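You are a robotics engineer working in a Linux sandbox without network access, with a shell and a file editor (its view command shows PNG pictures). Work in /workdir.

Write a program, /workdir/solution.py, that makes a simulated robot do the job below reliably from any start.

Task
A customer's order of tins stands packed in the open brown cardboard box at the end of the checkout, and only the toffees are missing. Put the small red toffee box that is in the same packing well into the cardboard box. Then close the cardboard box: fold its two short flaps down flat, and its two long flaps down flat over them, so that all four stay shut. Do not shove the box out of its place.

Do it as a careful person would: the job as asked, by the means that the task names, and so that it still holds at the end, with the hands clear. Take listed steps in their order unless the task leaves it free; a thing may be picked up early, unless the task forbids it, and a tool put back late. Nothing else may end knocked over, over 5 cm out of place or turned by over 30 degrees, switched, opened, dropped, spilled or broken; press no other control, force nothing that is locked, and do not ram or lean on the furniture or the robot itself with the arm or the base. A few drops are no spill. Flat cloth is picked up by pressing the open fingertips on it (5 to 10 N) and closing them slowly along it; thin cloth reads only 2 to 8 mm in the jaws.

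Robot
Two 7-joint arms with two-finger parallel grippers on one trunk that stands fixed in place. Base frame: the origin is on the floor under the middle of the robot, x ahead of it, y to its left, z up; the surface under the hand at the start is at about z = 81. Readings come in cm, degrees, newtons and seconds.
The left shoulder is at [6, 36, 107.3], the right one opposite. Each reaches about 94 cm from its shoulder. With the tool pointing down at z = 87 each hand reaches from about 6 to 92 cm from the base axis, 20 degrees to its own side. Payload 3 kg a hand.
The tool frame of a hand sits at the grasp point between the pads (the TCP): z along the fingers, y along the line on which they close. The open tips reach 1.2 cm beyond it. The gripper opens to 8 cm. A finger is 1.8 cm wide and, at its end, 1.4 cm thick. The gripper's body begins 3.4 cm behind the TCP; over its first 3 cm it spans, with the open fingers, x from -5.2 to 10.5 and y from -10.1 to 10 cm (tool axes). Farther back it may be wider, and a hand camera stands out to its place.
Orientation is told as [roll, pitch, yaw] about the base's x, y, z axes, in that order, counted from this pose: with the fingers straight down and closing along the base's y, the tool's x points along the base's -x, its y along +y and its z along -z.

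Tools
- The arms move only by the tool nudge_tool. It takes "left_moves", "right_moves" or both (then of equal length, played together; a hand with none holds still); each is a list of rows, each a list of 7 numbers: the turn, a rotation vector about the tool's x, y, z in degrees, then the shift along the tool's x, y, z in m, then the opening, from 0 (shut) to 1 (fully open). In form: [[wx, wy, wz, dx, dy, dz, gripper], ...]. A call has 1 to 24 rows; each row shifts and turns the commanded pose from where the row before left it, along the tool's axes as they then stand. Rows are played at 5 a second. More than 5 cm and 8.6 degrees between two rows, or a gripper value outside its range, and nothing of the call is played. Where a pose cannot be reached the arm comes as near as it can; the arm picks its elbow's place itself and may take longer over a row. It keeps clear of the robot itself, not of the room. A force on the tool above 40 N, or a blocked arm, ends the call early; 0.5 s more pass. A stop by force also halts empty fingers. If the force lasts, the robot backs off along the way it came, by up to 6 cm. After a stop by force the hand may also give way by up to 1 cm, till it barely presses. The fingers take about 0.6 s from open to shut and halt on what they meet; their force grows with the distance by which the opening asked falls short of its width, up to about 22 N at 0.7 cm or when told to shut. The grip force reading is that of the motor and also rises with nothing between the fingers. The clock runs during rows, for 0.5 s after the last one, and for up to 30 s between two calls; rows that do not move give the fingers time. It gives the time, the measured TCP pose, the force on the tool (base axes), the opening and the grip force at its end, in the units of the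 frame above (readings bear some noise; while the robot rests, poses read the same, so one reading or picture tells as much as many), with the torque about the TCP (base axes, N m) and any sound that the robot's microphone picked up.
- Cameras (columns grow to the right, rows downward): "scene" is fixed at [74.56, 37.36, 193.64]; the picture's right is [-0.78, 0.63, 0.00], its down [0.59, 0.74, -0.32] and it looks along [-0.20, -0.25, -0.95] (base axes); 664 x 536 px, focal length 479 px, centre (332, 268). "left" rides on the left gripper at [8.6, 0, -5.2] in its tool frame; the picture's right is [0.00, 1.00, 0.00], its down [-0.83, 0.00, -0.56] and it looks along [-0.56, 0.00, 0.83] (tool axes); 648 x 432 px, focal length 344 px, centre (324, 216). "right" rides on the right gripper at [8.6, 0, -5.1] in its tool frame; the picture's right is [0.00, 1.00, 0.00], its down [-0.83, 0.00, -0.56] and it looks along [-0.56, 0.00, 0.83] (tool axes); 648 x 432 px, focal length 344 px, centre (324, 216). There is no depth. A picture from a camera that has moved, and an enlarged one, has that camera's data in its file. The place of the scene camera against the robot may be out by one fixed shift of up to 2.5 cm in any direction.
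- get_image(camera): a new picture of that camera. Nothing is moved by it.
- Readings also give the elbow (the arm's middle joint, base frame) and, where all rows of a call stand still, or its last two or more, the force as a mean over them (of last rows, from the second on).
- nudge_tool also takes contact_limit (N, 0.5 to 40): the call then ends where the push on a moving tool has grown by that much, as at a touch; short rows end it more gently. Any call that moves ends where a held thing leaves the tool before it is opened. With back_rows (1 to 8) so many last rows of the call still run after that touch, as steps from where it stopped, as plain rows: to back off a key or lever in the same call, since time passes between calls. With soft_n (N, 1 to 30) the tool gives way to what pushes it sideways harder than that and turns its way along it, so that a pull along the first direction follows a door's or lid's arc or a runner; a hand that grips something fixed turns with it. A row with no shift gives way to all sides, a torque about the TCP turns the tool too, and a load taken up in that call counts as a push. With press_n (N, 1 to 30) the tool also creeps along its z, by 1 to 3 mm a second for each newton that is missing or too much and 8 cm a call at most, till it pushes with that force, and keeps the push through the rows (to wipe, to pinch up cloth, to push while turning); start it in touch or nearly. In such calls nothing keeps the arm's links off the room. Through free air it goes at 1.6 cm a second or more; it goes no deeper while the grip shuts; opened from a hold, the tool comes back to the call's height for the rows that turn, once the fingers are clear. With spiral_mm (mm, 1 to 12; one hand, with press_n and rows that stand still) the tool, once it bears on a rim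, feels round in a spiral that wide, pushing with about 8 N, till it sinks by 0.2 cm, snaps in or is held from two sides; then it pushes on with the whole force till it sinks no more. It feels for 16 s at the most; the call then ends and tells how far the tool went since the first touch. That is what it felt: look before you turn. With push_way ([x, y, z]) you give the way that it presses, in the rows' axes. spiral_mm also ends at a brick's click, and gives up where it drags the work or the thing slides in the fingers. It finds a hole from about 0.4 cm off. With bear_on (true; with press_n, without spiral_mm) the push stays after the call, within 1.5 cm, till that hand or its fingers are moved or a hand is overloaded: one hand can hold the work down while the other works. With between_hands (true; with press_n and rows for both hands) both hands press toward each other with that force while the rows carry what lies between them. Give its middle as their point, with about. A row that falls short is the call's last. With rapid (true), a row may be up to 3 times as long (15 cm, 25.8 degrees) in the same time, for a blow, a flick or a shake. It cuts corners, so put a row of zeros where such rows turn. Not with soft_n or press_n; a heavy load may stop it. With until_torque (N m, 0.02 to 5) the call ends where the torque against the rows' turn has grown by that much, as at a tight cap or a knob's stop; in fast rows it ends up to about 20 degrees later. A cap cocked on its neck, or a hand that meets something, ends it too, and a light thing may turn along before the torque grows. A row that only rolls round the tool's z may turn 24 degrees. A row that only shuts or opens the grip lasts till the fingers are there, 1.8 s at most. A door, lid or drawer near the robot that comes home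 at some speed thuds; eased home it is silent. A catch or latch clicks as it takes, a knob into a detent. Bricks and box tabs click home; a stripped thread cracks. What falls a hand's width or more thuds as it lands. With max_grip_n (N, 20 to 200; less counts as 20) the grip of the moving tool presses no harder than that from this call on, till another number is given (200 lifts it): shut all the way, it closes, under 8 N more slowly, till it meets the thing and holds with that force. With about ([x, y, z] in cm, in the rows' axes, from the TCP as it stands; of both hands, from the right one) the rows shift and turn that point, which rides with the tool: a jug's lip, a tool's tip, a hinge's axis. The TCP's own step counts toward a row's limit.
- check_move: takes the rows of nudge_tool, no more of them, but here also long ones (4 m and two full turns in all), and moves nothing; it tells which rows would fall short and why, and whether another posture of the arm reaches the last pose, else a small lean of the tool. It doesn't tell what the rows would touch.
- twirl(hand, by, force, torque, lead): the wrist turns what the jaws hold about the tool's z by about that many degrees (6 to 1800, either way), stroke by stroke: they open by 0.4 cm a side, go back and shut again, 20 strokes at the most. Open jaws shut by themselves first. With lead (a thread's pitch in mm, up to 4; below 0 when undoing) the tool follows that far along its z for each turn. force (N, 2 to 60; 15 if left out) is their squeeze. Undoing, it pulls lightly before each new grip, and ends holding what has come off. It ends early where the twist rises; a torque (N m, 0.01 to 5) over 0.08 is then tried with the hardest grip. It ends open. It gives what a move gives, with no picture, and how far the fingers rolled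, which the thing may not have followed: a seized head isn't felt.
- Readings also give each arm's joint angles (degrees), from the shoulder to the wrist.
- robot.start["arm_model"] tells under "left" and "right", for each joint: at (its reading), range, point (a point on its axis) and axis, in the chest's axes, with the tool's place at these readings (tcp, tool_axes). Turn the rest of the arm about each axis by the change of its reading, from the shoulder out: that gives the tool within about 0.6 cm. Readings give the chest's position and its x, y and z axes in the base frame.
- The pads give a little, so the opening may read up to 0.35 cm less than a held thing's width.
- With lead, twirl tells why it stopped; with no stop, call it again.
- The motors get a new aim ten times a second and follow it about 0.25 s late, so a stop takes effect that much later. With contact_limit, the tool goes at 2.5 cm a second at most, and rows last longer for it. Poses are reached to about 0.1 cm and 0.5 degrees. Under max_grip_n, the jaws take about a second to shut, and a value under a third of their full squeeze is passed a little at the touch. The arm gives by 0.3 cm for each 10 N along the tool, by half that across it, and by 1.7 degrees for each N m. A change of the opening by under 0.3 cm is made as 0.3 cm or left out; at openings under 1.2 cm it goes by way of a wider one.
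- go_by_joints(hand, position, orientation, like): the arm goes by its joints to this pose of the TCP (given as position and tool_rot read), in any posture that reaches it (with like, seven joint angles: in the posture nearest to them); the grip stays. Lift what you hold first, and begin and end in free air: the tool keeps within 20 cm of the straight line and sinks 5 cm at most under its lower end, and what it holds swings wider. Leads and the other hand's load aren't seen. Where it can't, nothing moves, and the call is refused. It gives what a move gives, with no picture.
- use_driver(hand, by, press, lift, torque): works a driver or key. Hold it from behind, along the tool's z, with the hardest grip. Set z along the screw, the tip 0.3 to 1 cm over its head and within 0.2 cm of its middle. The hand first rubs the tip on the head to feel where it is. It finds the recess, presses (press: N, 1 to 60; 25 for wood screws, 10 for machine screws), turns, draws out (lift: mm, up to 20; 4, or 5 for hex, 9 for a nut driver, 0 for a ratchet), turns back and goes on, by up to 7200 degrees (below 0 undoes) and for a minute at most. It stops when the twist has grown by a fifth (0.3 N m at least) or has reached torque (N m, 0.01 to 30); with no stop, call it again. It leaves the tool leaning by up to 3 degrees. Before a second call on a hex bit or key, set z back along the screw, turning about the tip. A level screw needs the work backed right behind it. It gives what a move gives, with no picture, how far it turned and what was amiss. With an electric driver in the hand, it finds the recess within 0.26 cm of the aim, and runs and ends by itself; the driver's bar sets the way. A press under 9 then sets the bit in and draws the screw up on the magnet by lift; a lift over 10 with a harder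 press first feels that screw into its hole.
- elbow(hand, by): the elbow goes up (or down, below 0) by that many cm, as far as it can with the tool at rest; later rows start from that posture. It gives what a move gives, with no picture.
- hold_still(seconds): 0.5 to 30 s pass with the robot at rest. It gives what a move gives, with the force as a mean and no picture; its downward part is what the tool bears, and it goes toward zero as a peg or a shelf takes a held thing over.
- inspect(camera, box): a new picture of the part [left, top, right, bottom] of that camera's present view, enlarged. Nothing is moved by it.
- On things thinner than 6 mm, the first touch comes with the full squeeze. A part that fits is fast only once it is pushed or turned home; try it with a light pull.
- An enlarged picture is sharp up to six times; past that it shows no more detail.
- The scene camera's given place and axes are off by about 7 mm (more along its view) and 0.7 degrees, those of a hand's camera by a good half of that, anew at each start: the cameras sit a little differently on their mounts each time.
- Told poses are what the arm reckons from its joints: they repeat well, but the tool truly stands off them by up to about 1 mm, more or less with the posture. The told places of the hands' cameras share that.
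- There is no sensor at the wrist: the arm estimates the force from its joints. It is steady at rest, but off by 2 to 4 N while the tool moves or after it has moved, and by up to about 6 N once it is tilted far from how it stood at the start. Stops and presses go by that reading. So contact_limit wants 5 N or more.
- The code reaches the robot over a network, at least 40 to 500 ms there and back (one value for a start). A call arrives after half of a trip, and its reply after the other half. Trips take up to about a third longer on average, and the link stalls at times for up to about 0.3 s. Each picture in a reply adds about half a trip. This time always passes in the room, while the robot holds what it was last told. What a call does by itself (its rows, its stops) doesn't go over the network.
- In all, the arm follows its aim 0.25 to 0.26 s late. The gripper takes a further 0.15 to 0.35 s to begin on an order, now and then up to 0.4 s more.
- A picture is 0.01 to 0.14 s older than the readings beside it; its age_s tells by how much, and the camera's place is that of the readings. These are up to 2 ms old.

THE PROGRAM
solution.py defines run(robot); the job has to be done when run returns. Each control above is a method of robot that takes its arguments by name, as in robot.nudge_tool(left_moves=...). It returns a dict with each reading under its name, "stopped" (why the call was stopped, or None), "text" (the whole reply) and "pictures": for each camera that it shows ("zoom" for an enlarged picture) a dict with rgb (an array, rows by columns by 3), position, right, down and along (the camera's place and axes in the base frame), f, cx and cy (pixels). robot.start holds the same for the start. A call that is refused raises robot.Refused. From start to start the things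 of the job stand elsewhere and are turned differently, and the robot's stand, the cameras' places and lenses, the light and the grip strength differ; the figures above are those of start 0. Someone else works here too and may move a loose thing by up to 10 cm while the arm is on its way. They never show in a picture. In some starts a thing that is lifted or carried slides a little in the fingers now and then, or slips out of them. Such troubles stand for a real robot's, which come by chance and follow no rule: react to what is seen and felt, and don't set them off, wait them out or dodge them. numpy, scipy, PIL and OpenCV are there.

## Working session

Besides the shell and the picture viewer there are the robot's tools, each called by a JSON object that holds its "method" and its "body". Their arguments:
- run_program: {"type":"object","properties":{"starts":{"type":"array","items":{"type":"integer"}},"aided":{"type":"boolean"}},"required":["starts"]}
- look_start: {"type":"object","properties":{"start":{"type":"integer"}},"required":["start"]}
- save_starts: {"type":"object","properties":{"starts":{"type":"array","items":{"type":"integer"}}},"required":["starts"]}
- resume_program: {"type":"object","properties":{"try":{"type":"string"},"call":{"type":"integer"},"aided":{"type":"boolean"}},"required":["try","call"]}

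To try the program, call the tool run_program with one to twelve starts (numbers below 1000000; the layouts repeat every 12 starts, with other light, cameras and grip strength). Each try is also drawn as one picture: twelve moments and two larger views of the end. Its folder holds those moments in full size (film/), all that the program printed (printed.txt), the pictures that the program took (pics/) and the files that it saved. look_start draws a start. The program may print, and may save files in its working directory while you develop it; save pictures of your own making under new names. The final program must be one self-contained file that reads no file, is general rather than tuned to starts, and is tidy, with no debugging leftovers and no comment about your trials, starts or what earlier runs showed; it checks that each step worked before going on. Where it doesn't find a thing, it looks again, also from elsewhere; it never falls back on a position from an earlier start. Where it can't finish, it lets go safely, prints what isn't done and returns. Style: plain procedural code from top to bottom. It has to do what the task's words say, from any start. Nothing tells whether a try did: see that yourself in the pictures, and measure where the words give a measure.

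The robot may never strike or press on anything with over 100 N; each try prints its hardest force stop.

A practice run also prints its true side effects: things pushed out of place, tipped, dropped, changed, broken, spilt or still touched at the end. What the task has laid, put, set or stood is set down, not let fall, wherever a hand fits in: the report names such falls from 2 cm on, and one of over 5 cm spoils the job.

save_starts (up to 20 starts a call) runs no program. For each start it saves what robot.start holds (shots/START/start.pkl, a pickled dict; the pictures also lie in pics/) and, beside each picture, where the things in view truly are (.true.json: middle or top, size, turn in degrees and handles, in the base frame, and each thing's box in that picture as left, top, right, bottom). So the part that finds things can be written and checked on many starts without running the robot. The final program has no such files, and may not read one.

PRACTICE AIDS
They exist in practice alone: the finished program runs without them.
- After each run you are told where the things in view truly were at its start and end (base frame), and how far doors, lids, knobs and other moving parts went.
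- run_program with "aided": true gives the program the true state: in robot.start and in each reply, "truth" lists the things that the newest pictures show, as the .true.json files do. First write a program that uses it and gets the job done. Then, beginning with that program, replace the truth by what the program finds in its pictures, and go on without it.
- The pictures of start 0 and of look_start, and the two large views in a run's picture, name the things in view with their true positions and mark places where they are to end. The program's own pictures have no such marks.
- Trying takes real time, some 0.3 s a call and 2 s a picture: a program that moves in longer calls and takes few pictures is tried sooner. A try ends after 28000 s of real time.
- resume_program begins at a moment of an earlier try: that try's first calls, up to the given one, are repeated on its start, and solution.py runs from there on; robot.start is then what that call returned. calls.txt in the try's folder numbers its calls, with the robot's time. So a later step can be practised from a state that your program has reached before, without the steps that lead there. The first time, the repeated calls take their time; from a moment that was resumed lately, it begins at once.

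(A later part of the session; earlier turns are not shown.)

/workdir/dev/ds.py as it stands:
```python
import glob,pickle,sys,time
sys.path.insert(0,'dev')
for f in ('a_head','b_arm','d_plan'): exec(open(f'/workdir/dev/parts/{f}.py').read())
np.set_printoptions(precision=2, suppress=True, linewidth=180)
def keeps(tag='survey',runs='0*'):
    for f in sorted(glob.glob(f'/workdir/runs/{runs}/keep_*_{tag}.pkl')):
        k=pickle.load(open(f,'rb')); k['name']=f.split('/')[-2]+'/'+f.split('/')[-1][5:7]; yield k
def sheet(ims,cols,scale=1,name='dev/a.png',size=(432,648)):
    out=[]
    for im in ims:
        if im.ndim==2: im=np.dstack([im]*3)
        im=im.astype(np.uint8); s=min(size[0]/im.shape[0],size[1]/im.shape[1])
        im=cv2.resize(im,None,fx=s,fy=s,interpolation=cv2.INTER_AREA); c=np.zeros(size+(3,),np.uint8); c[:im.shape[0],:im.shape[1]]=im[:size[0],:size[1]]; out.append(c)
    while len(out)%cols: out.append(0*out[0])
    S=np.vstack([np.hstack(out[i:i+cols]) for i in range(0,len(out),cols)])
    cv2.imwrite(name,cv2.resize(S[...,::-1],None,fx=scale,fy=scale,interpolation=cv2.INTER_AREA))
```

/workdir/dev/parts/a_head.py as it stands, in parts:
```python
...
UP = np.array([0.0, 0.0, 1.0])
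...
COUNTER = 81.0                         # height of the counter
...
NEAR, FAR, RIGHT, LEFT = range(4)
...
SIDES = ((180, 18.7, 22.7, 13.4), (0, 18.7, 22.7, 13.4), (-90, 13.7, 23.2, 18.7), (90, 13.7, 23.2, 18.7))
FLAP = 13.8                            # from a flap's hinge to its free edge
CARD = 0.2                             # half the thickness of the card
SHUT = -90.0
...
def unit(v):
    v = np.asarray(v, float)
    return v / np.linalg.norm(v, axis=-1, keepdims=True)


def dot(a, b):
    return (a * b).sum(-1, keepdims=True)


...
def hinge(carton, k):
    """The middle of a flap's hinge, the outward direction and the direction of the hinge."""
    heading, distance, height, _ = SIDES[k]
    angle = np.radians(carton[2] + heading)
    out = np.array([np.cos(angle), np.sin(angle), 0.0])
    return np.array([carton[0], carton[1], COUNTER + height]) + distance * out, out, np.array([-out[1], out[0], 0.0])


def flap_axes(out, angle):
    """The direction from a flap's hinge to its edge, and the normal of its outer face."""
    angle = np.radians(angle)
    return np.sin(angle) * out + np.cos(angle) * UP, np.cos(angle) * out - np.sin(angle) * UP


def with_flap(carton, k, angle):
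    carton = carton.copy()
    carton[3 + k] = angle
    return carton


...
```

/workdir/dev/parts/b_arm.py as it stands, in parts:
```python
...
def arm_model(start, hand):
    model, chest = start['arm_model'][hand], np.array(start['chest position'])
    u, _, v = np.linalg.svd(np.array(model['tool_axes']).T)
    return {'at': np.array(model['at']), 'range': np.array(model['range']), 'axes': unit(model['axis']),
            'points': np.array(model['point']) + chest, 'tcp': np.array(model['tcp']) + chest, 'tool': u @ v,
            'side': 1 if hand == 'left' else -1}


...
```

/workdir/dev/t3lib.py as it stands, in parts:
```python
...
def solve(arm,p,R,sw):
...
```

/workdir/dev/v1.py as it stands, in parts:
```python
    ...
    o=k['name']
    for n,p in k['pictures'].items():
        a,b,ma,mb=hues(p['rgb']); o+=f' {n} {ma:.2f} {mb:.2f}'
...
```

View /workdir/dev/a.png

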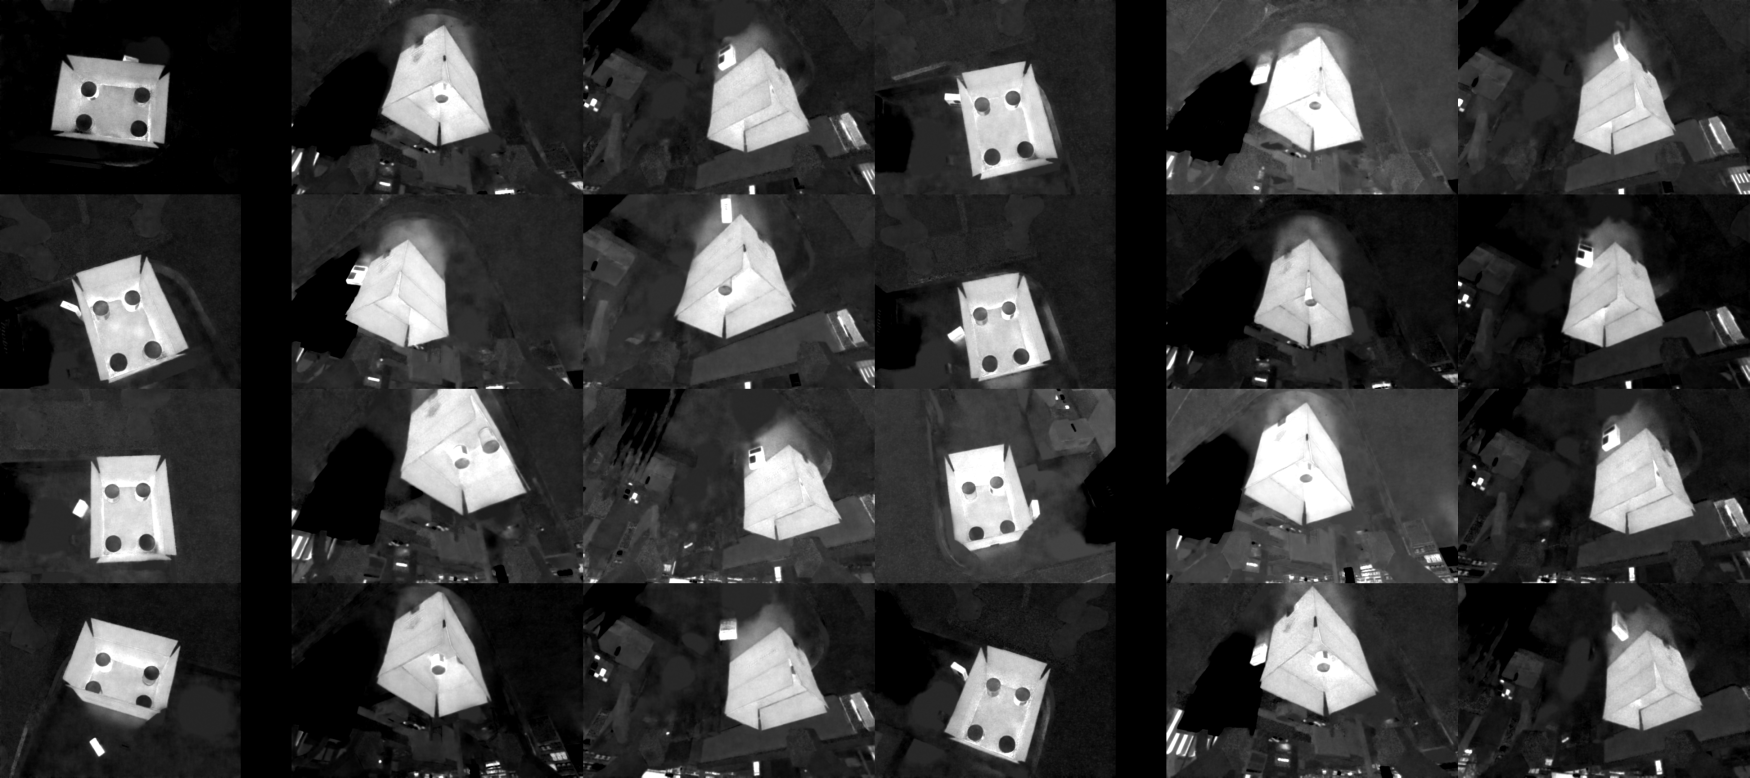

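```bash
cd /workdir; cat > dev/parts/c_see.py <<'EOF'


# ---------------------------------------------------------------- seeing

def photograph(job, name):
    """A new picture with its camera's data and two maps: how much warmer and how much redder than grey each pixel is."""
    return develop(job['robot'].get_image(camera=name)['pictures'][name], name)


def develop(picture, name):
    light = np.log(cv2.GaussianBlur(picture['rgb'].astype(np.float32), (0, 0), 0.8) + 4)
    tints = light[..., :2] - light[..., 1:]
    grey = (np.abs(tints).max(-1) < 0.2) & (light[..., 1] > np.log(40)) & (light[..., 1] < np.log(235))
    tints = tints - (np.median(tints[grey], axis=0) if grey.mean() > 0.1 else 0)
    view = {key: np.array(picture[key], float) for key in ('position', 'right', 'down', 'along', 'f')}
    return {**view, 'name': name, 'centre': np.array([picture['cx'], picture['cy']]) - 0.5,
            'warm': tints.sum(-1), 'red': tints[..., 0] - tints[..., 1]}


def project(view, points):
    way = points - view['position']
    depth = np.maximum(way @ view['along'], 1.0)[..., None]
    return view['centre'] + view['f'] * np.stack([way @ view['right'], way @ view['down']], -1) / depth


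def sight(view, pixels, height):
    """Where the lines of sight through the pixels meet the level at this height."""
    slopes = (np.asarray(pixels, float) - view['centre']) / view['f']
    rays = view['along'] + slopes[..., :1] * view['right'] + slopes[..., 1:] * view['down']
    return view['position'] + rays * (height - view['position'][2]) / np.minimum(rays[..., 2:], -1e-3)


def pixels_of(mask):
    return np.argwhere(mask)[:, ::-1]


def patches(mask, least):
    """The connected parts of a mask that have at least so many pixels, the largest first."""
    labels, _ = ndimage.label(mask)
    sizes = np.bincount(labels.ravel())[1:]
    return [labels == i + 1 for i in np.argsort(-sizes) if sizes[i] >= least]


def shadow(view, faces):
    """The pixels that the faces cover."""
    mask = np.zeros(view['warm'].shape, np.uint8)
    for corners in np.round(project(view, faces) * 8).astype(np.int32):
        cv2.fillConvexPoly(mask, corners, 1, shift=3)
    return mask > 0


def fit_outline(views, masks, faces_of, guess, spread, tolerances):
    """Adjust the numbers that place a thing's faces until its outline lies on the rim of each view's mask.

    The spread tells how far each number may be from its guess. Each camera may be a little out of place, too.
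    Gives the numbers, the cameras' shifts, and the share of the outline that fits.
    """
    fields = [np.where(mask, 0.5 - cv2.distanceTransform(np.uint8(mask), cv2.DIST_L2, 5),
                       cv2.distanceTransform(np.uint8(~mask), cv2.DIST_L2, 5) - 0.5) for mask in masks]
    spread = np.r_[spread, np.repeat([1.8 if view['name'] == 'scene' else 0.4 for view in views], 3)]
    first = np.r_[guess, np.zeros(3 * len(views))]
    share = np.linspace(0.04, 0.96, 12)[:, None, None, None]

    def edge_pixels(numbers):
        faces = faces_of(numbers[:len(guess)])
        points = (faces * share + np.roll(faces, 1, 1) * (1 - share)).reshape(-1, 3)
        return [project(view, points - shift) for view, shift in zip(views, numbers[len(guess):].reshape(-1, 3))]

    def misses(numbers, chosen):
        return np.concatenate([ndimage.map_coordinates(field, pixels[on_rim, ::-1].T, order=1, mode='nearest')
                               for field, pixels, on_rim in zip(fields, edge_pixels(numbers), chosen)])

    numbers = first
    for tolerance in tolerances:
        chosen = []
        for view, pixels, shift in zip(views, edge_pixels(numbers), numbers[len(guess):].reshape(-1, 3)):
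            covered = ndimage.binary_fill_holes(shadow(view, faces_of(numbers[:len(guess)]) - shift))
            rim = covered & ~ndimage.binary_erosion(covered, np.ones((3, 3)), border_value=1)
            rim[:3], rim[-3:], rim[:, :3], rim[:, -3:] = False, False, False, False
            chosen.append(ndimage.map_coordinates(np.float32(rim), pixels[:, ::-1].T, order=1) > 0.2)

        def costs(trial):
            miss = misses(trial, chosen)
            return np.r_[np.sign(miss) * tolerance * np.sqrt(np.log1p((miss / tolerance) ** 2)), 2 * (trial - first) / spread]

        numbers = optimize.least_squares(costs, numbers, x_scale=spread, max_nfev=12).x
    fitting = np.abs(misses(numbers, chosen)) < 2.5
    return numbers[:len(guess)], numbers[len(guess):].reshape(-1, 3), fitting.sum() / max(len(fitting), 20)


def carton_faces(carton):
    faces = []
    for k, (_, _, height, half) in enumerate(SIDES):
        pivot, out, along = hinge(carton, k)
        for way, outside in ((-height * UP, CARD * out), (FLAP * flap_axes(out, carton[3 + k])[0], 0)):
            faces.append(pivot + outside + np.array([-half * along, half * along, half * along + way, way - half * along]))
    return np.array(faces)


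def card_mask(view):
    """The largest patch of the colour of card, with what it encloses."""
    found = patches(ndimage.binary_opening((view['warm'] > 0.34) & (view['red'] < 0.15)), 2000)
    return ndimage.binary_fill_holes(found[0]) if found else np.zeros(view['warm'].shape, bool)


def guess_carton(view, mask):
    """A rough place for the open carton, from its outline as seen from above."""
    points = sight(view, pixels_of(mask), COUNTER + SIDES[NEAR][2] + FLAP)[:, :2]
    middle, (length, width), yaw = cv2.minAreaRect(points.astype(np.float32))
    return np.array([*middle, (yaw + 90 * (width > length) + 90) % 180 - 90, 0, 0, 0, 0])


def fit_carton(views, masks, guess):
    """Fit the carton, then try each flap at every angle: one that is far from its guess would go unnoticed."""
    for again in (False, True):
        carton, shifts, share = fit_outline(views, masks, carton_faces, guess, [5, 5, 10, 4, 4, 4, 4], (12, 5, 2, 1))
        guess = carton
        for k in range(4):
            angles = np.r_[guess[3 + k], np.arange(SHUT, 61, 10)]
            wrong = [sum((shadow(view, carton_faces(with_flap(guess, k, angle)) - shift) != mask).sum()
                         for view, mask, shift in zip(views, masks, shifts)) for angle in angles]
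            if min(wrong) < wrong[0] - 400:
                guess = with_flap(guess, k, angles[np.argmin(wrong)])
        if again or (guess == carton).all():
            return carton, shifts, share
EOF
cat > dev/v2.py <<'EOF'
exec(open('dev/ds.py').read()); exec(open('dev/parts/c_see.py').read())
E=[]
for k in keeps(runs=sys.argv[1] if len(sys.argv)>1 else '0*'):
    t0=time.time()
    views=[develop(p,n) for n,p in k['pictures'].items()]; masks=[card_mask(v) for v in views]
    if k['name'].endswith('/01'): g=guess_carton(views[0],masks[0]); print('  guess',g[:3]-k['carton'][:3])
    else: g=np.r_[c[:3],k['carton'][3:]]
    c,sh,share=fit_carton(views,masks,g); E.append(c-k['carton'])
    print(k['name'],np.round(k['carton'][3:]),'err',np.round(c-k['carton'],1),'share %.2f t %.1f'%(share,time.time()-t0),np.round(sh[0],1),flush=True)
E=np.array(E); print(E.mean(0),E.std(0),np.abs(E).max(0))
EOF
python dev/v2.py '008*'
```

```text
  guess [-2.12  0.16 -0.49]
008_start1/01 [7. 5. 6. 4.] err [ -0.3   1.   -2.2 -87.   -4.2   0.4 -84. ] share 0.61 t 1.8 [ 0.3  0.2 -0.3]
008_start1/02 [35.  5.  6.  4.] err [  -0.1    1.1   -2.8 -115.2   -4.2    1.3   -3.8] share 0.59 t 1.2 [0.5 0.3 0.1]
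008_start1/07 [35.  5.  6.  4.] err [  -0.     1.4   -2.5 -115.2   -3.9    1.8   -5.8] share 0.67 t 1.5 [ 0.4  0.1 -0. ]
008_start1/08 [-90.   5.   6.   4.] err [-0.3  0.8 -2.7  0.  -2.5  1.  -2.9] share 0.62 t 1.0 [0.6 0.  0.6]
008_start1/09 [-90. -90.   6.   4.] err [-0.6  0.7 -0.3  0.  -0.   0.4 -0.3] share 0.84 t 1.0 [ 1.2 -0.   0.1]
008_start1/10 [-90. -90. -90.   4.] err [-0.2  0.8 -0.2  0.   0.1 -0.9 -0.9] share 0.86 t 1.0 [ 1.6 -0.  -0. ]
008_start1/11 [-90. -90. -90. -90.] err [ 0.   0.7 -0.1  0.   0.  -1.8 -3.4] share 0.90 t 1.0 [1.8 0.1 0.2]
  guess [-1.41 -0.25  0.25]
008_start5/01 [7. 5. 6. 4.] err [  0.4   0.4  -0.  -97.  -85.    2.1  -3. ] share 0.67 t 1.6 [ 0.6  0.2 -0.6]
008_start5/02 [36.  5.  6.  4.] err [  0.4   0.4  -0.1   0.3 -85.    1.4   0.2] share 0.58 t 1.8 [1.7 0.2 0.3]
008_start5/07 [36.  5.  6.  4.] err [  0.4   0.4  -0.2  -0.4 -85.    1.9  -1. ] share 0.57 t 2.2 [1.6 0.1 0.1]
008_start5/08 [-90.   5.   6.   4.] err [  0.4   0.    0.    0.   -0.7 -94.8  -0.9] share 0.74 t 1.8 [ 1.2 -0.1 -0.3]
008_start5/09 [-90. -90.   6.   4.] err [ 0.4  0.1 -0.1  0.   0.   1.6  0.4] share 0.84 t 1.0 [1.6 0.  0.4]
008_start5/10 [-90. -90. -90.   4.] err [ 0.4  0.3 -0.2  0.   0.  -0.4  0.2] share 0.84 t 1.1 [1.6 0.2 0.3]
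008_start5/11 [-90. -90. -90. -90.] err [ 1.  -0.  -0.1  0.   0.  -0.8 -1.8] share 0.91 t 0.8 [ 2.2 -0.   0.4]
  guess [-2.55 -0.18  0.16]
008_start8/01 [7. 5. 6. 4.] err [ -0.8   0.7   1.1  -0.3 -85.    3.3  -3. ] share 0.56 t 1.6 [ 0.7  0.1 -1.4]
008_start8/06 [7. 5. 6. 4.] err [ -0.5   0.8   1.4   0.2 -85.    3.2  -4.2] share 0.54 t 1.7 [ 1.   0.1 -1.6]
008_start8/07 [-90.   5.   6.   4.] err [ -0.5   1.    1.4   0.  -85.    3.4  -3.2] share 0.56 t 1.6 [ 1.   0.1 -0.5]
008_start8/08 [-90. -90.   6.   4.] err [ 0.   0.6  0.4  0.  -0.   2.7 -0.7] share 0.77 t 1.0 [ 2.1  0.3 -0.5]
008_start8/09 [-90. -90. -90.   4.] err [-0.6  0.7  0.   0.   0.  -2.  -0.8] share 0.79 t 1.1 [ 1.5  0.4 -0.8]
008_start8/10 [-90. -90. -90. -90.] err [-0.1  0.5  0.2  0.   0.  -2.1 -2.6] share 0.86 t 1.0 [ 2.1  0.4 -0.5]
  guess [-1.33 -3.56  0.14]
008_start9/01 [7. 5. 6. 4.] err [  0.1  -0.9   0.6   2.7 -85.1  -3.   -4.1] share 0.54 t 1.6 [-0.1  0.2 -0.9]
008_start9/02 [53.  5.  6.  4.] err [  0.3  -0.8   1.6  -1.1 -85.   -3.5  -1.7] share 0.48 t 2.2 [ 0.2  0.4 -0.6]
008_start9/07 [53.  5.  6.  4.] err [  0.3  -0.8   1.2  -0.9 -85.   -3.   -2.6] share 0.53 t 1.8 [ 0.1  0.5 -1.1]
008_start9/08 [-90.   5.   6.   4.] err [  0.4  -0.5   1.    0.  -85.    1.4  -4. ] share 0.66 t 1.6 [ 0.2  0.6 -1. ]
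008_start9/09 [-90.   5.  36.   4.] err [  0.4  -0.6   0.2   0.  -85.    1.6  -3.6] share 0.63 t 1.8 [ 0.1  0.7 -1.8]
008_start9/10 [-90. -90.  36.   4.] err [ 0.3 -0.5  0.   0.7  0.   1.3 -0.5] share 0.72 t 1.0 [ 0.9  1.1 -0.4]
008_start9/11 [-90. -90. -90.   4.] err [ 0.2 -0.8  0.2  0.   0.  -1.7 -0.7] share 0.76 t 1.0 [ 0.9  0.7 -0.1]
008_start9/12 [-90. -90. -90. -90.] err [ 0.2 -0.7  0.2  0.   0.  -1.8 -2.6] share 0.81 t 0.9 [0.9 1.  0.1]
[  0.06   0.25  -0.07 -14.76 -33.94  -3.11  -5.03] [ 0.4   0.66  1.15 36.56 41.1  17.76 15.28] [  0.96   1.38   2.84 115.2   85.06  94.82  84.  ]
```

```bash
cd /workdir; python - <<'EOF'
s=open('dev/parts/c_see.py').read()
s=s.replace("    return np.array(faces)\n\n\ndef card_mask","    return np.array(faces + [np.vstack([faces[2 * NEAR][2:], faces[2 * FAR][2:]])])\n\n\ndef card_mask")
open('dev/parts/c_see.py','w').write(s)
EOF
python dev/v2.py '008*'; cat > dev/v3.py <<'EOF'
exec(open('dev/ds.py').read()); exec(open('dev/parts/c_see.py').read())
ims=[]
for k in keeps():
    if k['name'] not in sys.argv[1:]: continue
    for n,p in k['pictures'].items():
        v=develop(p,n); m=card_mask(v); im=cv2.resize(p['rgb'],None,fx=2,fy=2,interpolation=cv2.INTER_CUBIC)
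        cs,_=cv2.findContours(cv2.resize(np.uint8(m),None,fx=2,fy=2,interpolation=cv2.INTER_NEAREST),cv2.RETR_EXTERNAL,cv2.CHAIN_APPROX_NONE); cv2.drawContours(im,cs,-1,(255,255,0),1)
        P=project(v,carton_faces(k['carton']))*2+.5
        cv2.polylines(im,list(np.int32(P*8)),True,(0,255,255),1,cv2.LINE_AA,3)
        c=P.reshape(-1,2); lo=np.maximum(c.min(0)-30,0).astype(int); hi=(c.max(0)+30).astype(int)
        ims.append(im[lo[1]:hi[1],lo[0]:hi[0]])
sheet(ims,3,1,size=(620,620))
EOF
python dev/v3.py 008_start1/01 008_start9/02
```

```text
  guess [-2.12  0.16 -0.49]
008_start1/01 [7. 5. 6. 4.] err [-0.1  1.1 -1.9 -1.  -5.3  0.9 -5.1] share 0.77 t 1.6 [ 0.3 -0.3 -0.3]
008_start1/02 [35.  5.  6.  4.] err [-0.3  0.9 -2.  -1.5 -2.7  0.2 -2.6] share 0.60 t 1.1 [ 0.5  0.2 -0.3]
008_start1/07 [35.  5.  6.  4.] err [-0.1  0.7 -1.9 -1.9 -3.1 -0.2 -2.1] share 0.60 t 1.0 [ 0.7 -0.  -0.2]
008_start1/08 [-90.   5.   6.   4.] err [-0.2  0.8 -2.4  0.  -2.7 -0.5 -2.9] share 0.69 t 1.0 [ 0.9  0.1 -0.2]
008_start1/09 [-90. -90.   6.   4.] err [-0.3  0.8 -0.2  0.   0.   0.7  0.1] share 0.88 t 1.0 [1.5 0.2 0.3]
008_start1/10 [-90. -90. -90.   4.] err [-0.1  0.7 -0.2  0.   0.1 -1.3 -1.1] share 0.88 t 1.0 [ 1.7 -0.1 -0.1]
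008_start1/11 [-90. -90. -90. -90.] err [ 0.1  0.4  0.   0.   0.  -1.2 -2.8] share 0.95 t 1.1 [ 1.9 -0.2  0.1]
  guess [-1.41 -0.25  0.25]
008_start5/01 [7. 5. 6. 4.] err [ 0.6  0.1  0.   1.  -3.3  1.7 -2. ] share 0.83 t 1.5 [ 1.1 -0.1 -0.8]
008_start5/02 [36.  5.  6.  4.] err [ 0.3  0.1  0.   0.6 -0.2  1.2 -0.4] share 0.63 t 1.0 [ 1.3  0.  -0.1]
008_start5/07 [36.  5.  6.  4.] err [ 0.7  0.2 -0.   1.1  0.4  1.7 -0.2] share 0.72 t 1.0 [1.8 0.1 0.2]
008_start5/08 [-90.   5.   6.   4.] err [-0.   0.  -0.   0.   0.3  1.4  0.4] share 0.79 t 0.9 [ 1.  -0.   0.3]
008_start5/09 [-90. -90.   6.   4.] err [ 0.6  0.2 -0.   0.   0.1  1.7  1. ] share 0.90 t 1.0 [1.9 0.1 0.7]
008_start5/10 [-90. -90. -90.   4.] err [ 0.6  0.3  0.   0.   0.  -0.1  0.4] share 0.89 t 1.1 [1.8 0.2 0.5]
008_start5/11 [-90. -90. -90. -90.] err [ 1.   0.1  0.   0.   0.  -0.8 -2. ] share 0.95 t 1.0 [2.3 0.  0.4]
  guess [-2.55 -0.18  0.16]
008_start8/01 [7. 5. 6. 4.] err [-0.6  0.8  1.1 -0.1 -5.2  3.2 -3. ] share 0.69 t 1.6 [ 1.   0.2 -1. ]
008_start8/06 [7. 5. 6. 4.] err [-0.6  0.9  1.3  1.  -5.1  3.1 -2.6] share 0.73 t 1.6 [ 1.   0.2 -0.6]
008_start8/07 [-90.   5.   6.   4.] err [-0.6  0.8  0.9  0.  -4.9  3.9 -3.8] share 0.76 t 1.8 [ 1.   0.1 -1.4]
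008_start8/08 [-90. -90.   6.   4.] err [ 0.   0.5  0.3  0.   0.   2.4 -0.3] share 0.90 t 1.4 [ 2.1  0.2 -0.7]
008_start8/09 [-90. -90. -90.   4.] err [-0.3  0.4  0.2  0.   0.  -1.9 -0.4] share 0.92 t 1.4 [ 1.8  0.1 -0.7]
008_start8/10 [-90. -90. -90. -90.] err [ 0.   0.6  0.1  0.   0.  -1.7 -2.1] share 0.93 t 1.0 [ 2.2  0.5 -0.6]
  guess [-1.33 -3.56  0.14]
008_start9/01 [7. 5. 6. 4.] err [ 0.2 -0.6  0.6  1.4 -5.6 -4.5 -4.2] share 0.78 t 1.5 [-0.   0.4 -1.3]
008_start9/02 [53.  5.  6.  4.] err [ 0.4 -0.4  2.1 -0.4 -2.2  1.4 -3.4] share 0.60 t 1.5 [ 0.8  0.3 -0.4]
008_start9/07 [53.  5.  6.  4.] err [ 0.2 -0.9  0.6 -0.4 -4.2  0.7 -4.3] share 0.71 t 1.6 [-0.   0.3 -2. ]
008_start9/08 [-90.   5.   6.   4.] err [ 0.6 -0.8  1.1  0.  -2.2  0.1 -2.4] share 0.75 t 0.9 [ 0.8  0.4 -0.3]
008_start9/09 [-90.   5.  36.   4.] err [ 0.2 -0.7  0.1  0.   0.4  2.8 -1. ] share 0.71 t 0.9 [ 1.   0.6 -0.2]
008_start9/10 [-90. -90.  36.   4.] err [ 0.2 -0.6  0.6  0.  -0.4  3.2 -2. ] share 0.81 t 1.1 [ 0.8  0.6 -0.4]
008_start9/11 [-90. -90. -90.   4.] err [ 0.3 -0.8  0.3  0.   0.  -1.7 -0.6] share 0.89 t 1.0 [ 0.9  0.7 -0.1]
008_start9/12 [-90. -90. -90. -90.] err [ 0.6 -0.8  0.2  0.   0.  -1.9 -2.5] share 0.91 t 0.9 [ 1.2  0.9 -0. ]
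[ 0.13  0.17  0.03 -0.01 -1.64  0.52 -1.86] [0.42 0.63 0.99 0.67 2.11 1.93 1.55] [0.98 1.13 2.44 1.91 5.56 4.46 5.08]
```

View /workdir/dev/a.png

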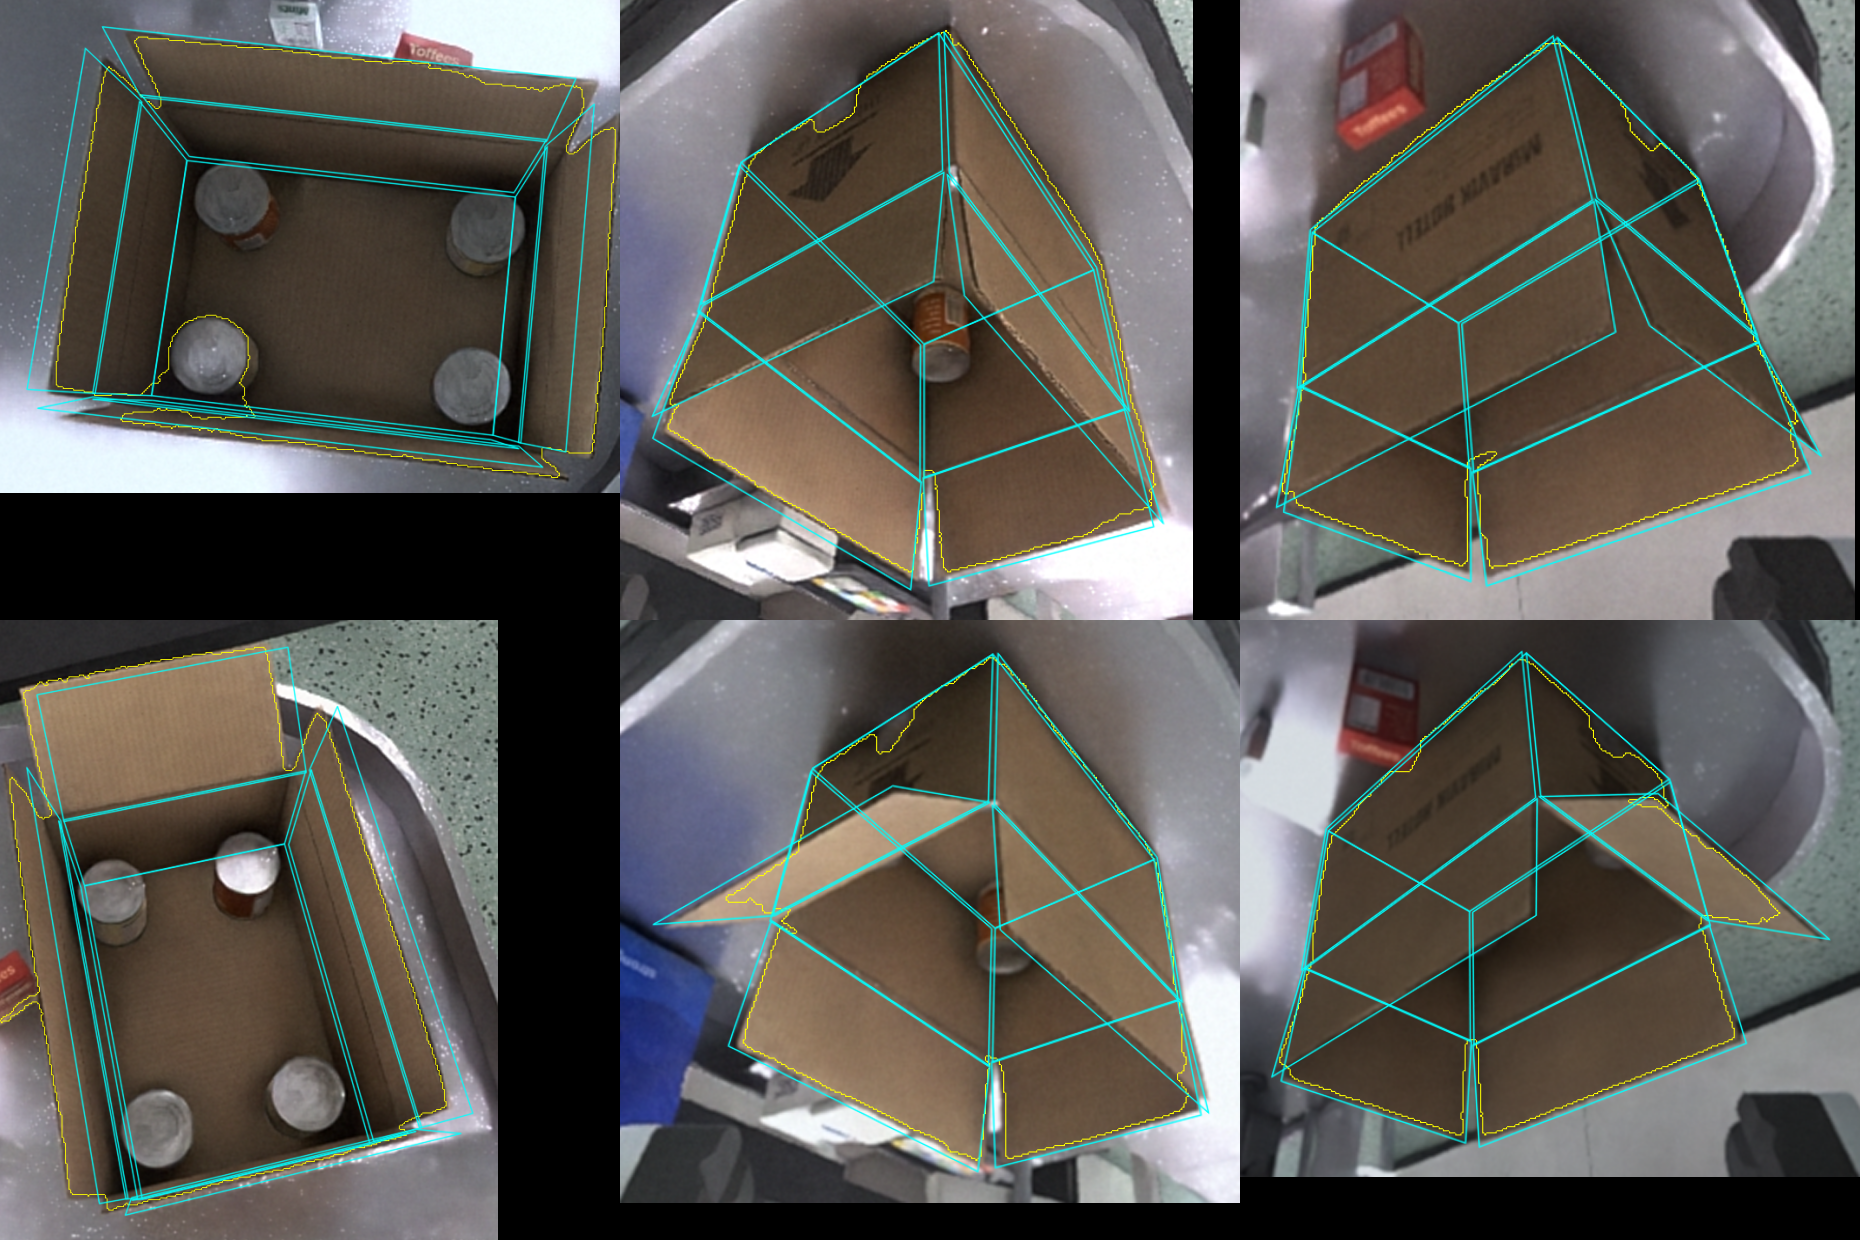

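```bash
cd /workdir; python - <<'EOF'
s=open('dev/parts/c_see.py').read()
i=s.index('def fit_outline('); j=s.index('def carton_faces(')
s=s[:i]+'''def sample(image, pixels):
    return cv2.remap(np.float32(image), np.float32(pixels), None, cv2.INTER_LINEAR, borderMode=cv2.BORDER_REPLICATE)


def find_edges(view, mask, covered, pixels, normals, reach):
    """For points on the rim of the covered pixels: how far along its normal each has a sharp edge with the mask inside it.

    Gives which points lie on the rim, which of these found an edge, and the distances.
    """
    steps = np.arange(-reach - 7, reach + 7.1, 0.5)
    sides = sample(covered, pixels[:, None] + np.array([-2.5, 2.5])[:, None] * normals[:, None])
    outward = np.sign(sides[:, 0] - sides[:, 1])
    on_rim = (np.abs(sides[:, 0] - sides[:, 1]) > 0.9) & ((pixels > 6) & (pixels < np.array(mask.shape[::-1]) - 7)).all(1)
    lines = pixels[:, None] + (outward[:, None] * steps)[..., None] * normals[:, None]
    inside = ndimage.uniform_filter1d(sample(mask, lines), 9)
    leaving = np.clip(inside[:, :-28][:, :] * 0 + inside[:, 4:-24] - inside[:, 22:-6], 0, 1)
    colours = sample(view['tone'], lines)
    sharpness = np.linalg.norm(colours[:, 16:-12] - colours[:, 12:-16], axis=-1)
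    strength = leaving * sharpness / (1 + (steps[14:-14] / reach) ** 2)
    return on_rim, on_rim & (strength.max(1) > 0.1), outward * steps[14:-14][strength.argmax(1)]


def fit_outline(views, masks, faces_of, guess, spread, reaches):
    """Adjust the numbers that place a thing's faces until its outline lies on the edges around each view's mask.

    The spread tells how far each number may be from its guess. Each camera may be a little out of place, too.
    Gives the numbers, the cameras' shifts, and the share of the outline that fits.
    """
    count = len(guess)
    spread = np.r_[spread, np.repeat([1.8 if view['name'] == 'scene' else 0.4 for view in views], 3)]
    first = np.r_[guess, np.zeros(3 * len(views))]
    share = np.linspace(0.08, 0.92, 10)[:, None, None, None]

    def outlines(numbers):
        faces = faces_of(numbers[:count])
        points = faces * share + np.roll(faces, 1, 1) * (1 - share)
        return np.array([project(view, points - shift) for view, shift in zip(views, numbers[count:].reshape(-1, 3))])

    numbers = first
    for reach in reaches:
        pixels = outlines(numbers)
        normals = np.broadcast_to(unit((pixels[:, -1:] - pixels[:, :1])[..., ::-1] * [1, -1] + 1e-9), pixels.shape)
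        on_rim, found, misses = np.concatenate([
            find_edges(view, mask, shadow(view, faces_of(numbers[:count]) - shift), p.reshape(-1, 2), n.reshape(-1, 2), reach)
            for view, mask, shift, p, n in zip(views, masks, numbers[count:].reshape(-1, 3), pixels, normals)], axis=1)
        found = found > 0
        slopes = np.stack([dot(outlines(numbers + nudge) - pixels, normals).ravel()[found] * 100 for nudge in np.diag(spread / 100)], 1)
        misses, change = misses[found], np.zeros(len(numbers))
        for tolerance in np.geomspace(reach, max(1, reach / 5), 5):
            weights = 0.04 / (1 + ((misses - slopes @ change) / tolerance) ** 2)
            change = np.linalg.solve(slopes.T * weights @ slopes + np.eye(len(numbers)),
                                     slopes.T * weights @ misses - (numbers - first) / spread)
        numbers = numbers + change * spread
    return numbers[:count], numbers[count:].reshape(-1, 3), (np.abs(misses - slopes @ change) < 2.5).sum() / max(on_rim.sum(), 20)


'''+s[j:]
s=s.replace("inside[:, :-28][:, :] * 0 + ","")
s=s.replace("'warm': tints.sum(-1),","'tone': np.sqrt(cv2.GaussianBlur(picture['rgb'].astype(np.float32), (0, 0), 0.6)),\n            'warm': tints.sum(-1),")
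s=s.replace("(view['warm'] > 0.34)","(view['warm'] > 0.28)").replace("(12, 5, 2, 1))","(30, 20, 10, 6, 4, 4))").replace("[5, 5, 10, 4, 4, 4, 4]","[5, 5, 10, 10, 10, 10, 10]")
open('dev/parts/c_see.py','w').write(s)
EOF
python dev/v2.py '008*'
```

```text
  guess [-2.09  0.07 -0.42]
008_start1/01 [7. 5. 6. 4.] err [-0.1  0.5  0.   0.2  0.3 -0.   0.8] share 0.93 t 0.5 [ 1.8  0.  -0.7]
008_start1/02 [35.  5.  6.  4.] err [ 0.   0.5 -0.   0.2  0.6  0.4  0.7] share 0.91 t 0.6 [ 1.8 -0.1 -0.5]
008_start1/07 [35.  5.  6.  4.] err [0.  0.6 0.  0.2 0.7 0.4 0.7] share 0.88 t 0.5 [ 1.8 -0.  -0.5]
008_start1/08 [-90.   5.   6.   4.] err [-0.1  0.5  0.   0.   0.5 -0.1  0.7] share 0.92 t 0.5 [ 1.8 -0.  -0.9]
008_start1/09 [-90. -90.   6.   4.] err [-0.1  0.5  0.1  0.   0.   0.   0.4] share 0.93 t 0.5 [ 1.7 -0.1 -1. ]
008_start1/10 [-90. -90. -90.   4.] err [-0.2  0.6 -0.   0.   0.  -1.4 -0.3] share 0.94 t 0.5 [ 1.8 -0.2 -1.1]
008_start1/11 [-90. -90. -90. -90.] err [-0.2  0.6 -0.2  0.   0.  -0.6 -1.5] share 0.96 t 0.6 [ 1.7 -0.1 -0.9]
  guess [-1.38 -0.16  0.26]
008_start5/01 [7. 5. 6. 4.] err [ 0.8  0.3 -0.   0.3  1.3  1.8 -0.5] share 0.94 t 0.5 [ 1.9  0.2 -0.3]
008_start5/02 [36.  5.  6.  4.] err [ 0.9  0.2 -0.1  1.   1.3  1.7 -0.2] share 0.91 t 0.5 [ 2.   0.2 -0. ]
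008_start5/07 [36.  5.  6.  4.] err [ 0.8  0.2 -0.1  0.8  1.3  1.6 -0.2] share 0.94 t 0.5 [ 1.9  0.2 -0.1]
008_start5/08 [-90.   5.   6.   4.] err [ 0.8  0.2 -0.   0.   1.2  1.5 -0.3] share 0.92 t 0.5 [ 2.   0.2 -0.5]
008_start5/09 [-90. -90.   6.   4.] err [ 0.8  0.3 -0.   0.   0.   1.3 -0.4] share 0.94 t 0.4 [ 1.9  0.3 -0.7]
008_start5/10 [-90. -90. -90.   4.] err [0.9 0.2 0.2 0.  0.  2.2 0.1] share 0.97 t 0.5 [ 1.9  0.3 -0.7]
008_start5/11 [-90. -90. -90. -90.] err [ 0.8  0.2 -0.1  0.   0.   1.8  1.4] share 0.97 t 0.5 [ 1.7  0.2 -0.8]
  guess [-2.58 -0.38 -0.04]
008_start8/01 [7. 5. 6. 4.] err [-0.2  0.6  0.1 -0.4 -3.8  0.6 -0.3] share 0.88 t 0.4 [ 1.6  0.7 -1.9]
008_start8/06 [7. 5. 6. 4.] err [-0.2  0.7  0.2  0.3  1.2  1.2 -0. ] share 0.95 t 0.5 [ 1.8  0.6 -1.4]
008_start8/07 [-90.   5.   6.   4.] err [-0.2  0.7  0.2  0.   1.1  1.2 -0.5] share 0.95 t 0.5 [ 1.8  0.6 -1.7]
008_start8/08 [-90. -90.   6.   4.] err [-0.2  0.7  0.1  0.   0.   1.  -0.3] share 0.96 t 0.5 [ 1.7  0.6 -1.8]
008_start8/09 [-90. -90. -90.   4.] err [-0.1  0.6  0.3  0.   0.  -0.5 -0.2] share 0.97 t 0.5 [ 1.7  0.6 -1.8]
008_start8/10 [-90. -90. -90. -90.] err [-0.2  0.6  0.1  0.   0.  -0.3 -0.8] share 0.95 t 0.5 [ 1.7  0.6 -1.8]
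  guess [-1.32 -3.6  -0.  ]
008_start9/01 [7. 5. 6. 4.] err [ 0.4  0.2  0.2  0.3 -4.   0.8 -3.3] share 0.88 t 0.5 [-0.1  1.6 -2.6]
008_start9/02 [53.  5.  6.  4.] err [ 0.4  0.2  0.4 -1.1 -3.9  0.2 -2.5] share 0.89 t 0.5 [-0.1  1.8 -2.6]
008_start9/07 [53.  5.  6.  4.] err [ 0.4  0.2  0.3 -0.9 -4.1  0.2 -2.6] share 0.87 t 0.5 [-0.1  1.8 -2.6]
008_start9/08 [-90.   5.   6.   4.] err [ 0.3  0.2  0.2  0.  -4.   0.3 -2.8] share 0.91 t 0.5 [-0.2  1.9 -3.1]
008_start9/09 [-90.   5.  36.   4.] err [ 0.3  0.2  0.1  0.   0.3  1.  -0.2] share 0.94 t 0.5 [ 1.   1.8 -0.9]
008_start9/10 [-90. -90.  36.   4.] err [ 0.3  0.1  0.1  0.   0.  -0.9  0.2] share 0.94 t 0.5 [ 0.7  2.  -1.5]
008_start9/11 [-90. -90. -90.   4.] err [0.3 0.1 0.3 0.  0.  0.2 0.1] share 0.94 t 0.5 [ 0.6  1.9 -1.5]
008_start9/12 [-90. -90. -90. -90.] err [ 0.3  0.1  0.   0.   0.   0.1 -1.3] share 0.98 t 0.5 [ 0.6  2.  -1.5]
[ 0.24  0.37  0.08  0.03 -0.36  0.56 -0.47] [0.39 0.21 0.14 0.38 1.75 0.88 1.13] [0.9  0.67 0.37 1.14 4.06 2.24 3.3 ]
```

```bash
cd /workdir; python dev/v2.py '009*' > /tmp/o.txt; grep -E "guess|/01 |/02 " /tmp/o.txt; tail -1 /tmp/o.txt; grep -o "share [0-9.]*" /tmp/o.txt | sort | head -3
```

```text
  guess [-0.88  0.22 -0.23]
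009_start36/01 [7. 5. 6. 4.] err [-0.1 -0.2 -0.3 -0.3  1.1  0.7  0.3] share 0.93 t 0.5 [ 0.6 -0.7 -0.6]
  guess [-3.19 -0.18  0.92]
009_start37/01 [7. 5. 6. 4.] err [-0.8 -0.1 -0.6 -2.4 -0.2 -1.   1. ] share 0.96 t 0.5 [ 0.6 -0.  -0.5]
009_start37/02 [36.  5.  6.  4.] err [-0.7 -0.1 -0.7 -0.6  0.3 -0.2  1.1] share 0.89 t 0.5 [ 0.5 -0.  -0. ]
  guess [-1.94 -0.71 -0.83]
009_start38/01 [7. 5. 6. 4.] err [ 0.5 -0.  -0.1 -0.6 -0.1 -1.  -0.1] share 0.92 t 0.5 [ 2.  -1.3 -0.3]
  guess [-0.39 -0.43 -0.09]
009_start39/01 [7. 5. 6. 4.] err [ 0.   0.4  0.   0.1 -2.2 -0.  -1.8] share 0.89 t 0.7 [-0.7 -0.2 -1.7]
  guess [1.17 1.21 0.72]
009_start40/01 [7. 5. 6. 4.] err [ 0.2 -0.7  0.3 -1.1  0.7 -0.1  0.7] share 0.91 t 0.7 [-1.2 -1.9 -0.4]
009_start40/02 [36.  5.  6.  4.] err [ 0.3 -0.6  0.3 -0.7  0.6  0.   0.6] share 0.89 t 0.6 [-1.2 -1.9 -0.1]
  guess [-1.29  1.46  0.27]
009_start41/01 [7. 5. 6. 4.] err [ 0.2 -0.2  0.3 -1.4 -0.1 -0.  -0.3] share 0.91 t 0.6 [ 1.4 -1.8  0.5]
009_start41/02 [36.  5.  6.  4.] err [ 0.2 -0.2  0.1 -0.2  0.2  0.2  0.2] share 0.87 t 0.6 [ 1.4 -1.8  1. ]
  guess [-2.02 -0.59 -0.09]
009_start42/01 [7. 5. 6. 4.] err [ 0.3 -0.1 -0.   0.1  1.2  1.5  0.8] share 0.89 t 0.5 [ 2.2  0.2 -0.6]
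009_start42/02 [36.  5.  6.  4.] err [ 0.4 -0.  -0.1  0.4  1.4  1.5  0.8] share 0.90 t 0.4 [ 2.3  0.2 -0.7]
  guess [-3.53 -1.49 -0.09]
009_start43/01 [7. 5. 6. 4.] err [-0.4  0.3 -0.1 -1.2 -1.2 -0.8  0.8] share 0.91 t 0.5 [ 0.7  1.9 -1. ]
009_start43/02 [36.  5.  6.  4.] err [-0.3  0.4 -0.1 -0.6 -0.5  0.2  0.5] share 0.95 t 0.5 [ 0.7  1.9 -0.5]
  guess [-0.62  0.71 -0.01]
009_start44/01 [7. 5. 6. 4.] err [-0.7  0.3 -0.  -1.4 -0.5  0.5 -0.1] share 0.90 t 0.7 [-3.4 -0.4  0.9]
  guess [-0.33 -1.05 -0.93]
009_start45/01 [7. 5. 6. 4.] err [-0.  -0.4 -0.7 -0.2  0.3 -3.8 -0.2] share 0.92 t 0.5 [-0.2 -0.8 -1.5]
009_start45/02 [53.  5.  6.  4.] err [ 0.  -0.3 -0.5 -1.6  0.5 -0.1 -0.2] share 0.92 t 0.5 [-0.2 -0.7 -1.6]
  guess [-1.06 -0.19  0.32]
009_start46/01 [7. 5. 6. 4.] err [ 0.2 -0.   0.4  0.4  1.4  1.   0.7] share 0.90 t 0.5 [ 0.9 -0.1 -0.6]
009_start46/02 [36.  5.  6.  4.] err [ 0.2 -0.   0.4  0.   1.5  1.   1. ] share 0.87 t 0.5 [ 1.  -0.  -0.5]
  guess [-0.36 -2.4   0.23]
009_start47/01 [7. 5. 6. 4.] err [-0.2 -0.1 -0.  -0.3  1.3  0.1  1.4] share 0.92 t 0.5 [-0.   1.2 -0.5]
[-0.02 -0.03 -0.05 -0.19  0.23  0.14  0.34] [0.4  0.29 0.29 0.48 0.7  0.88 0.7 ] [0.84 0.7  0.69 2.44 2.25 3.76 1.76]
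share 0.87
share 0.87
share 0.87
```

```bash
cd /workdir; cat > dev/v4.py <<'EOF'
exec(open('dev/ds.py').read()); exec(open('dev/parts/c_see.py').read())
ims=[]
for s in (36,37,40,42,44,46):
  for tag in ('near','close','held','placed'):
    for k in keeps(tag,f'009_start{s}'):
        ims.append(list(k['pictures'].values())[0]['rgb'])
sheet(ims,4,0.62)
EOF
python dev/v4.py
```

```text
(no output)
```

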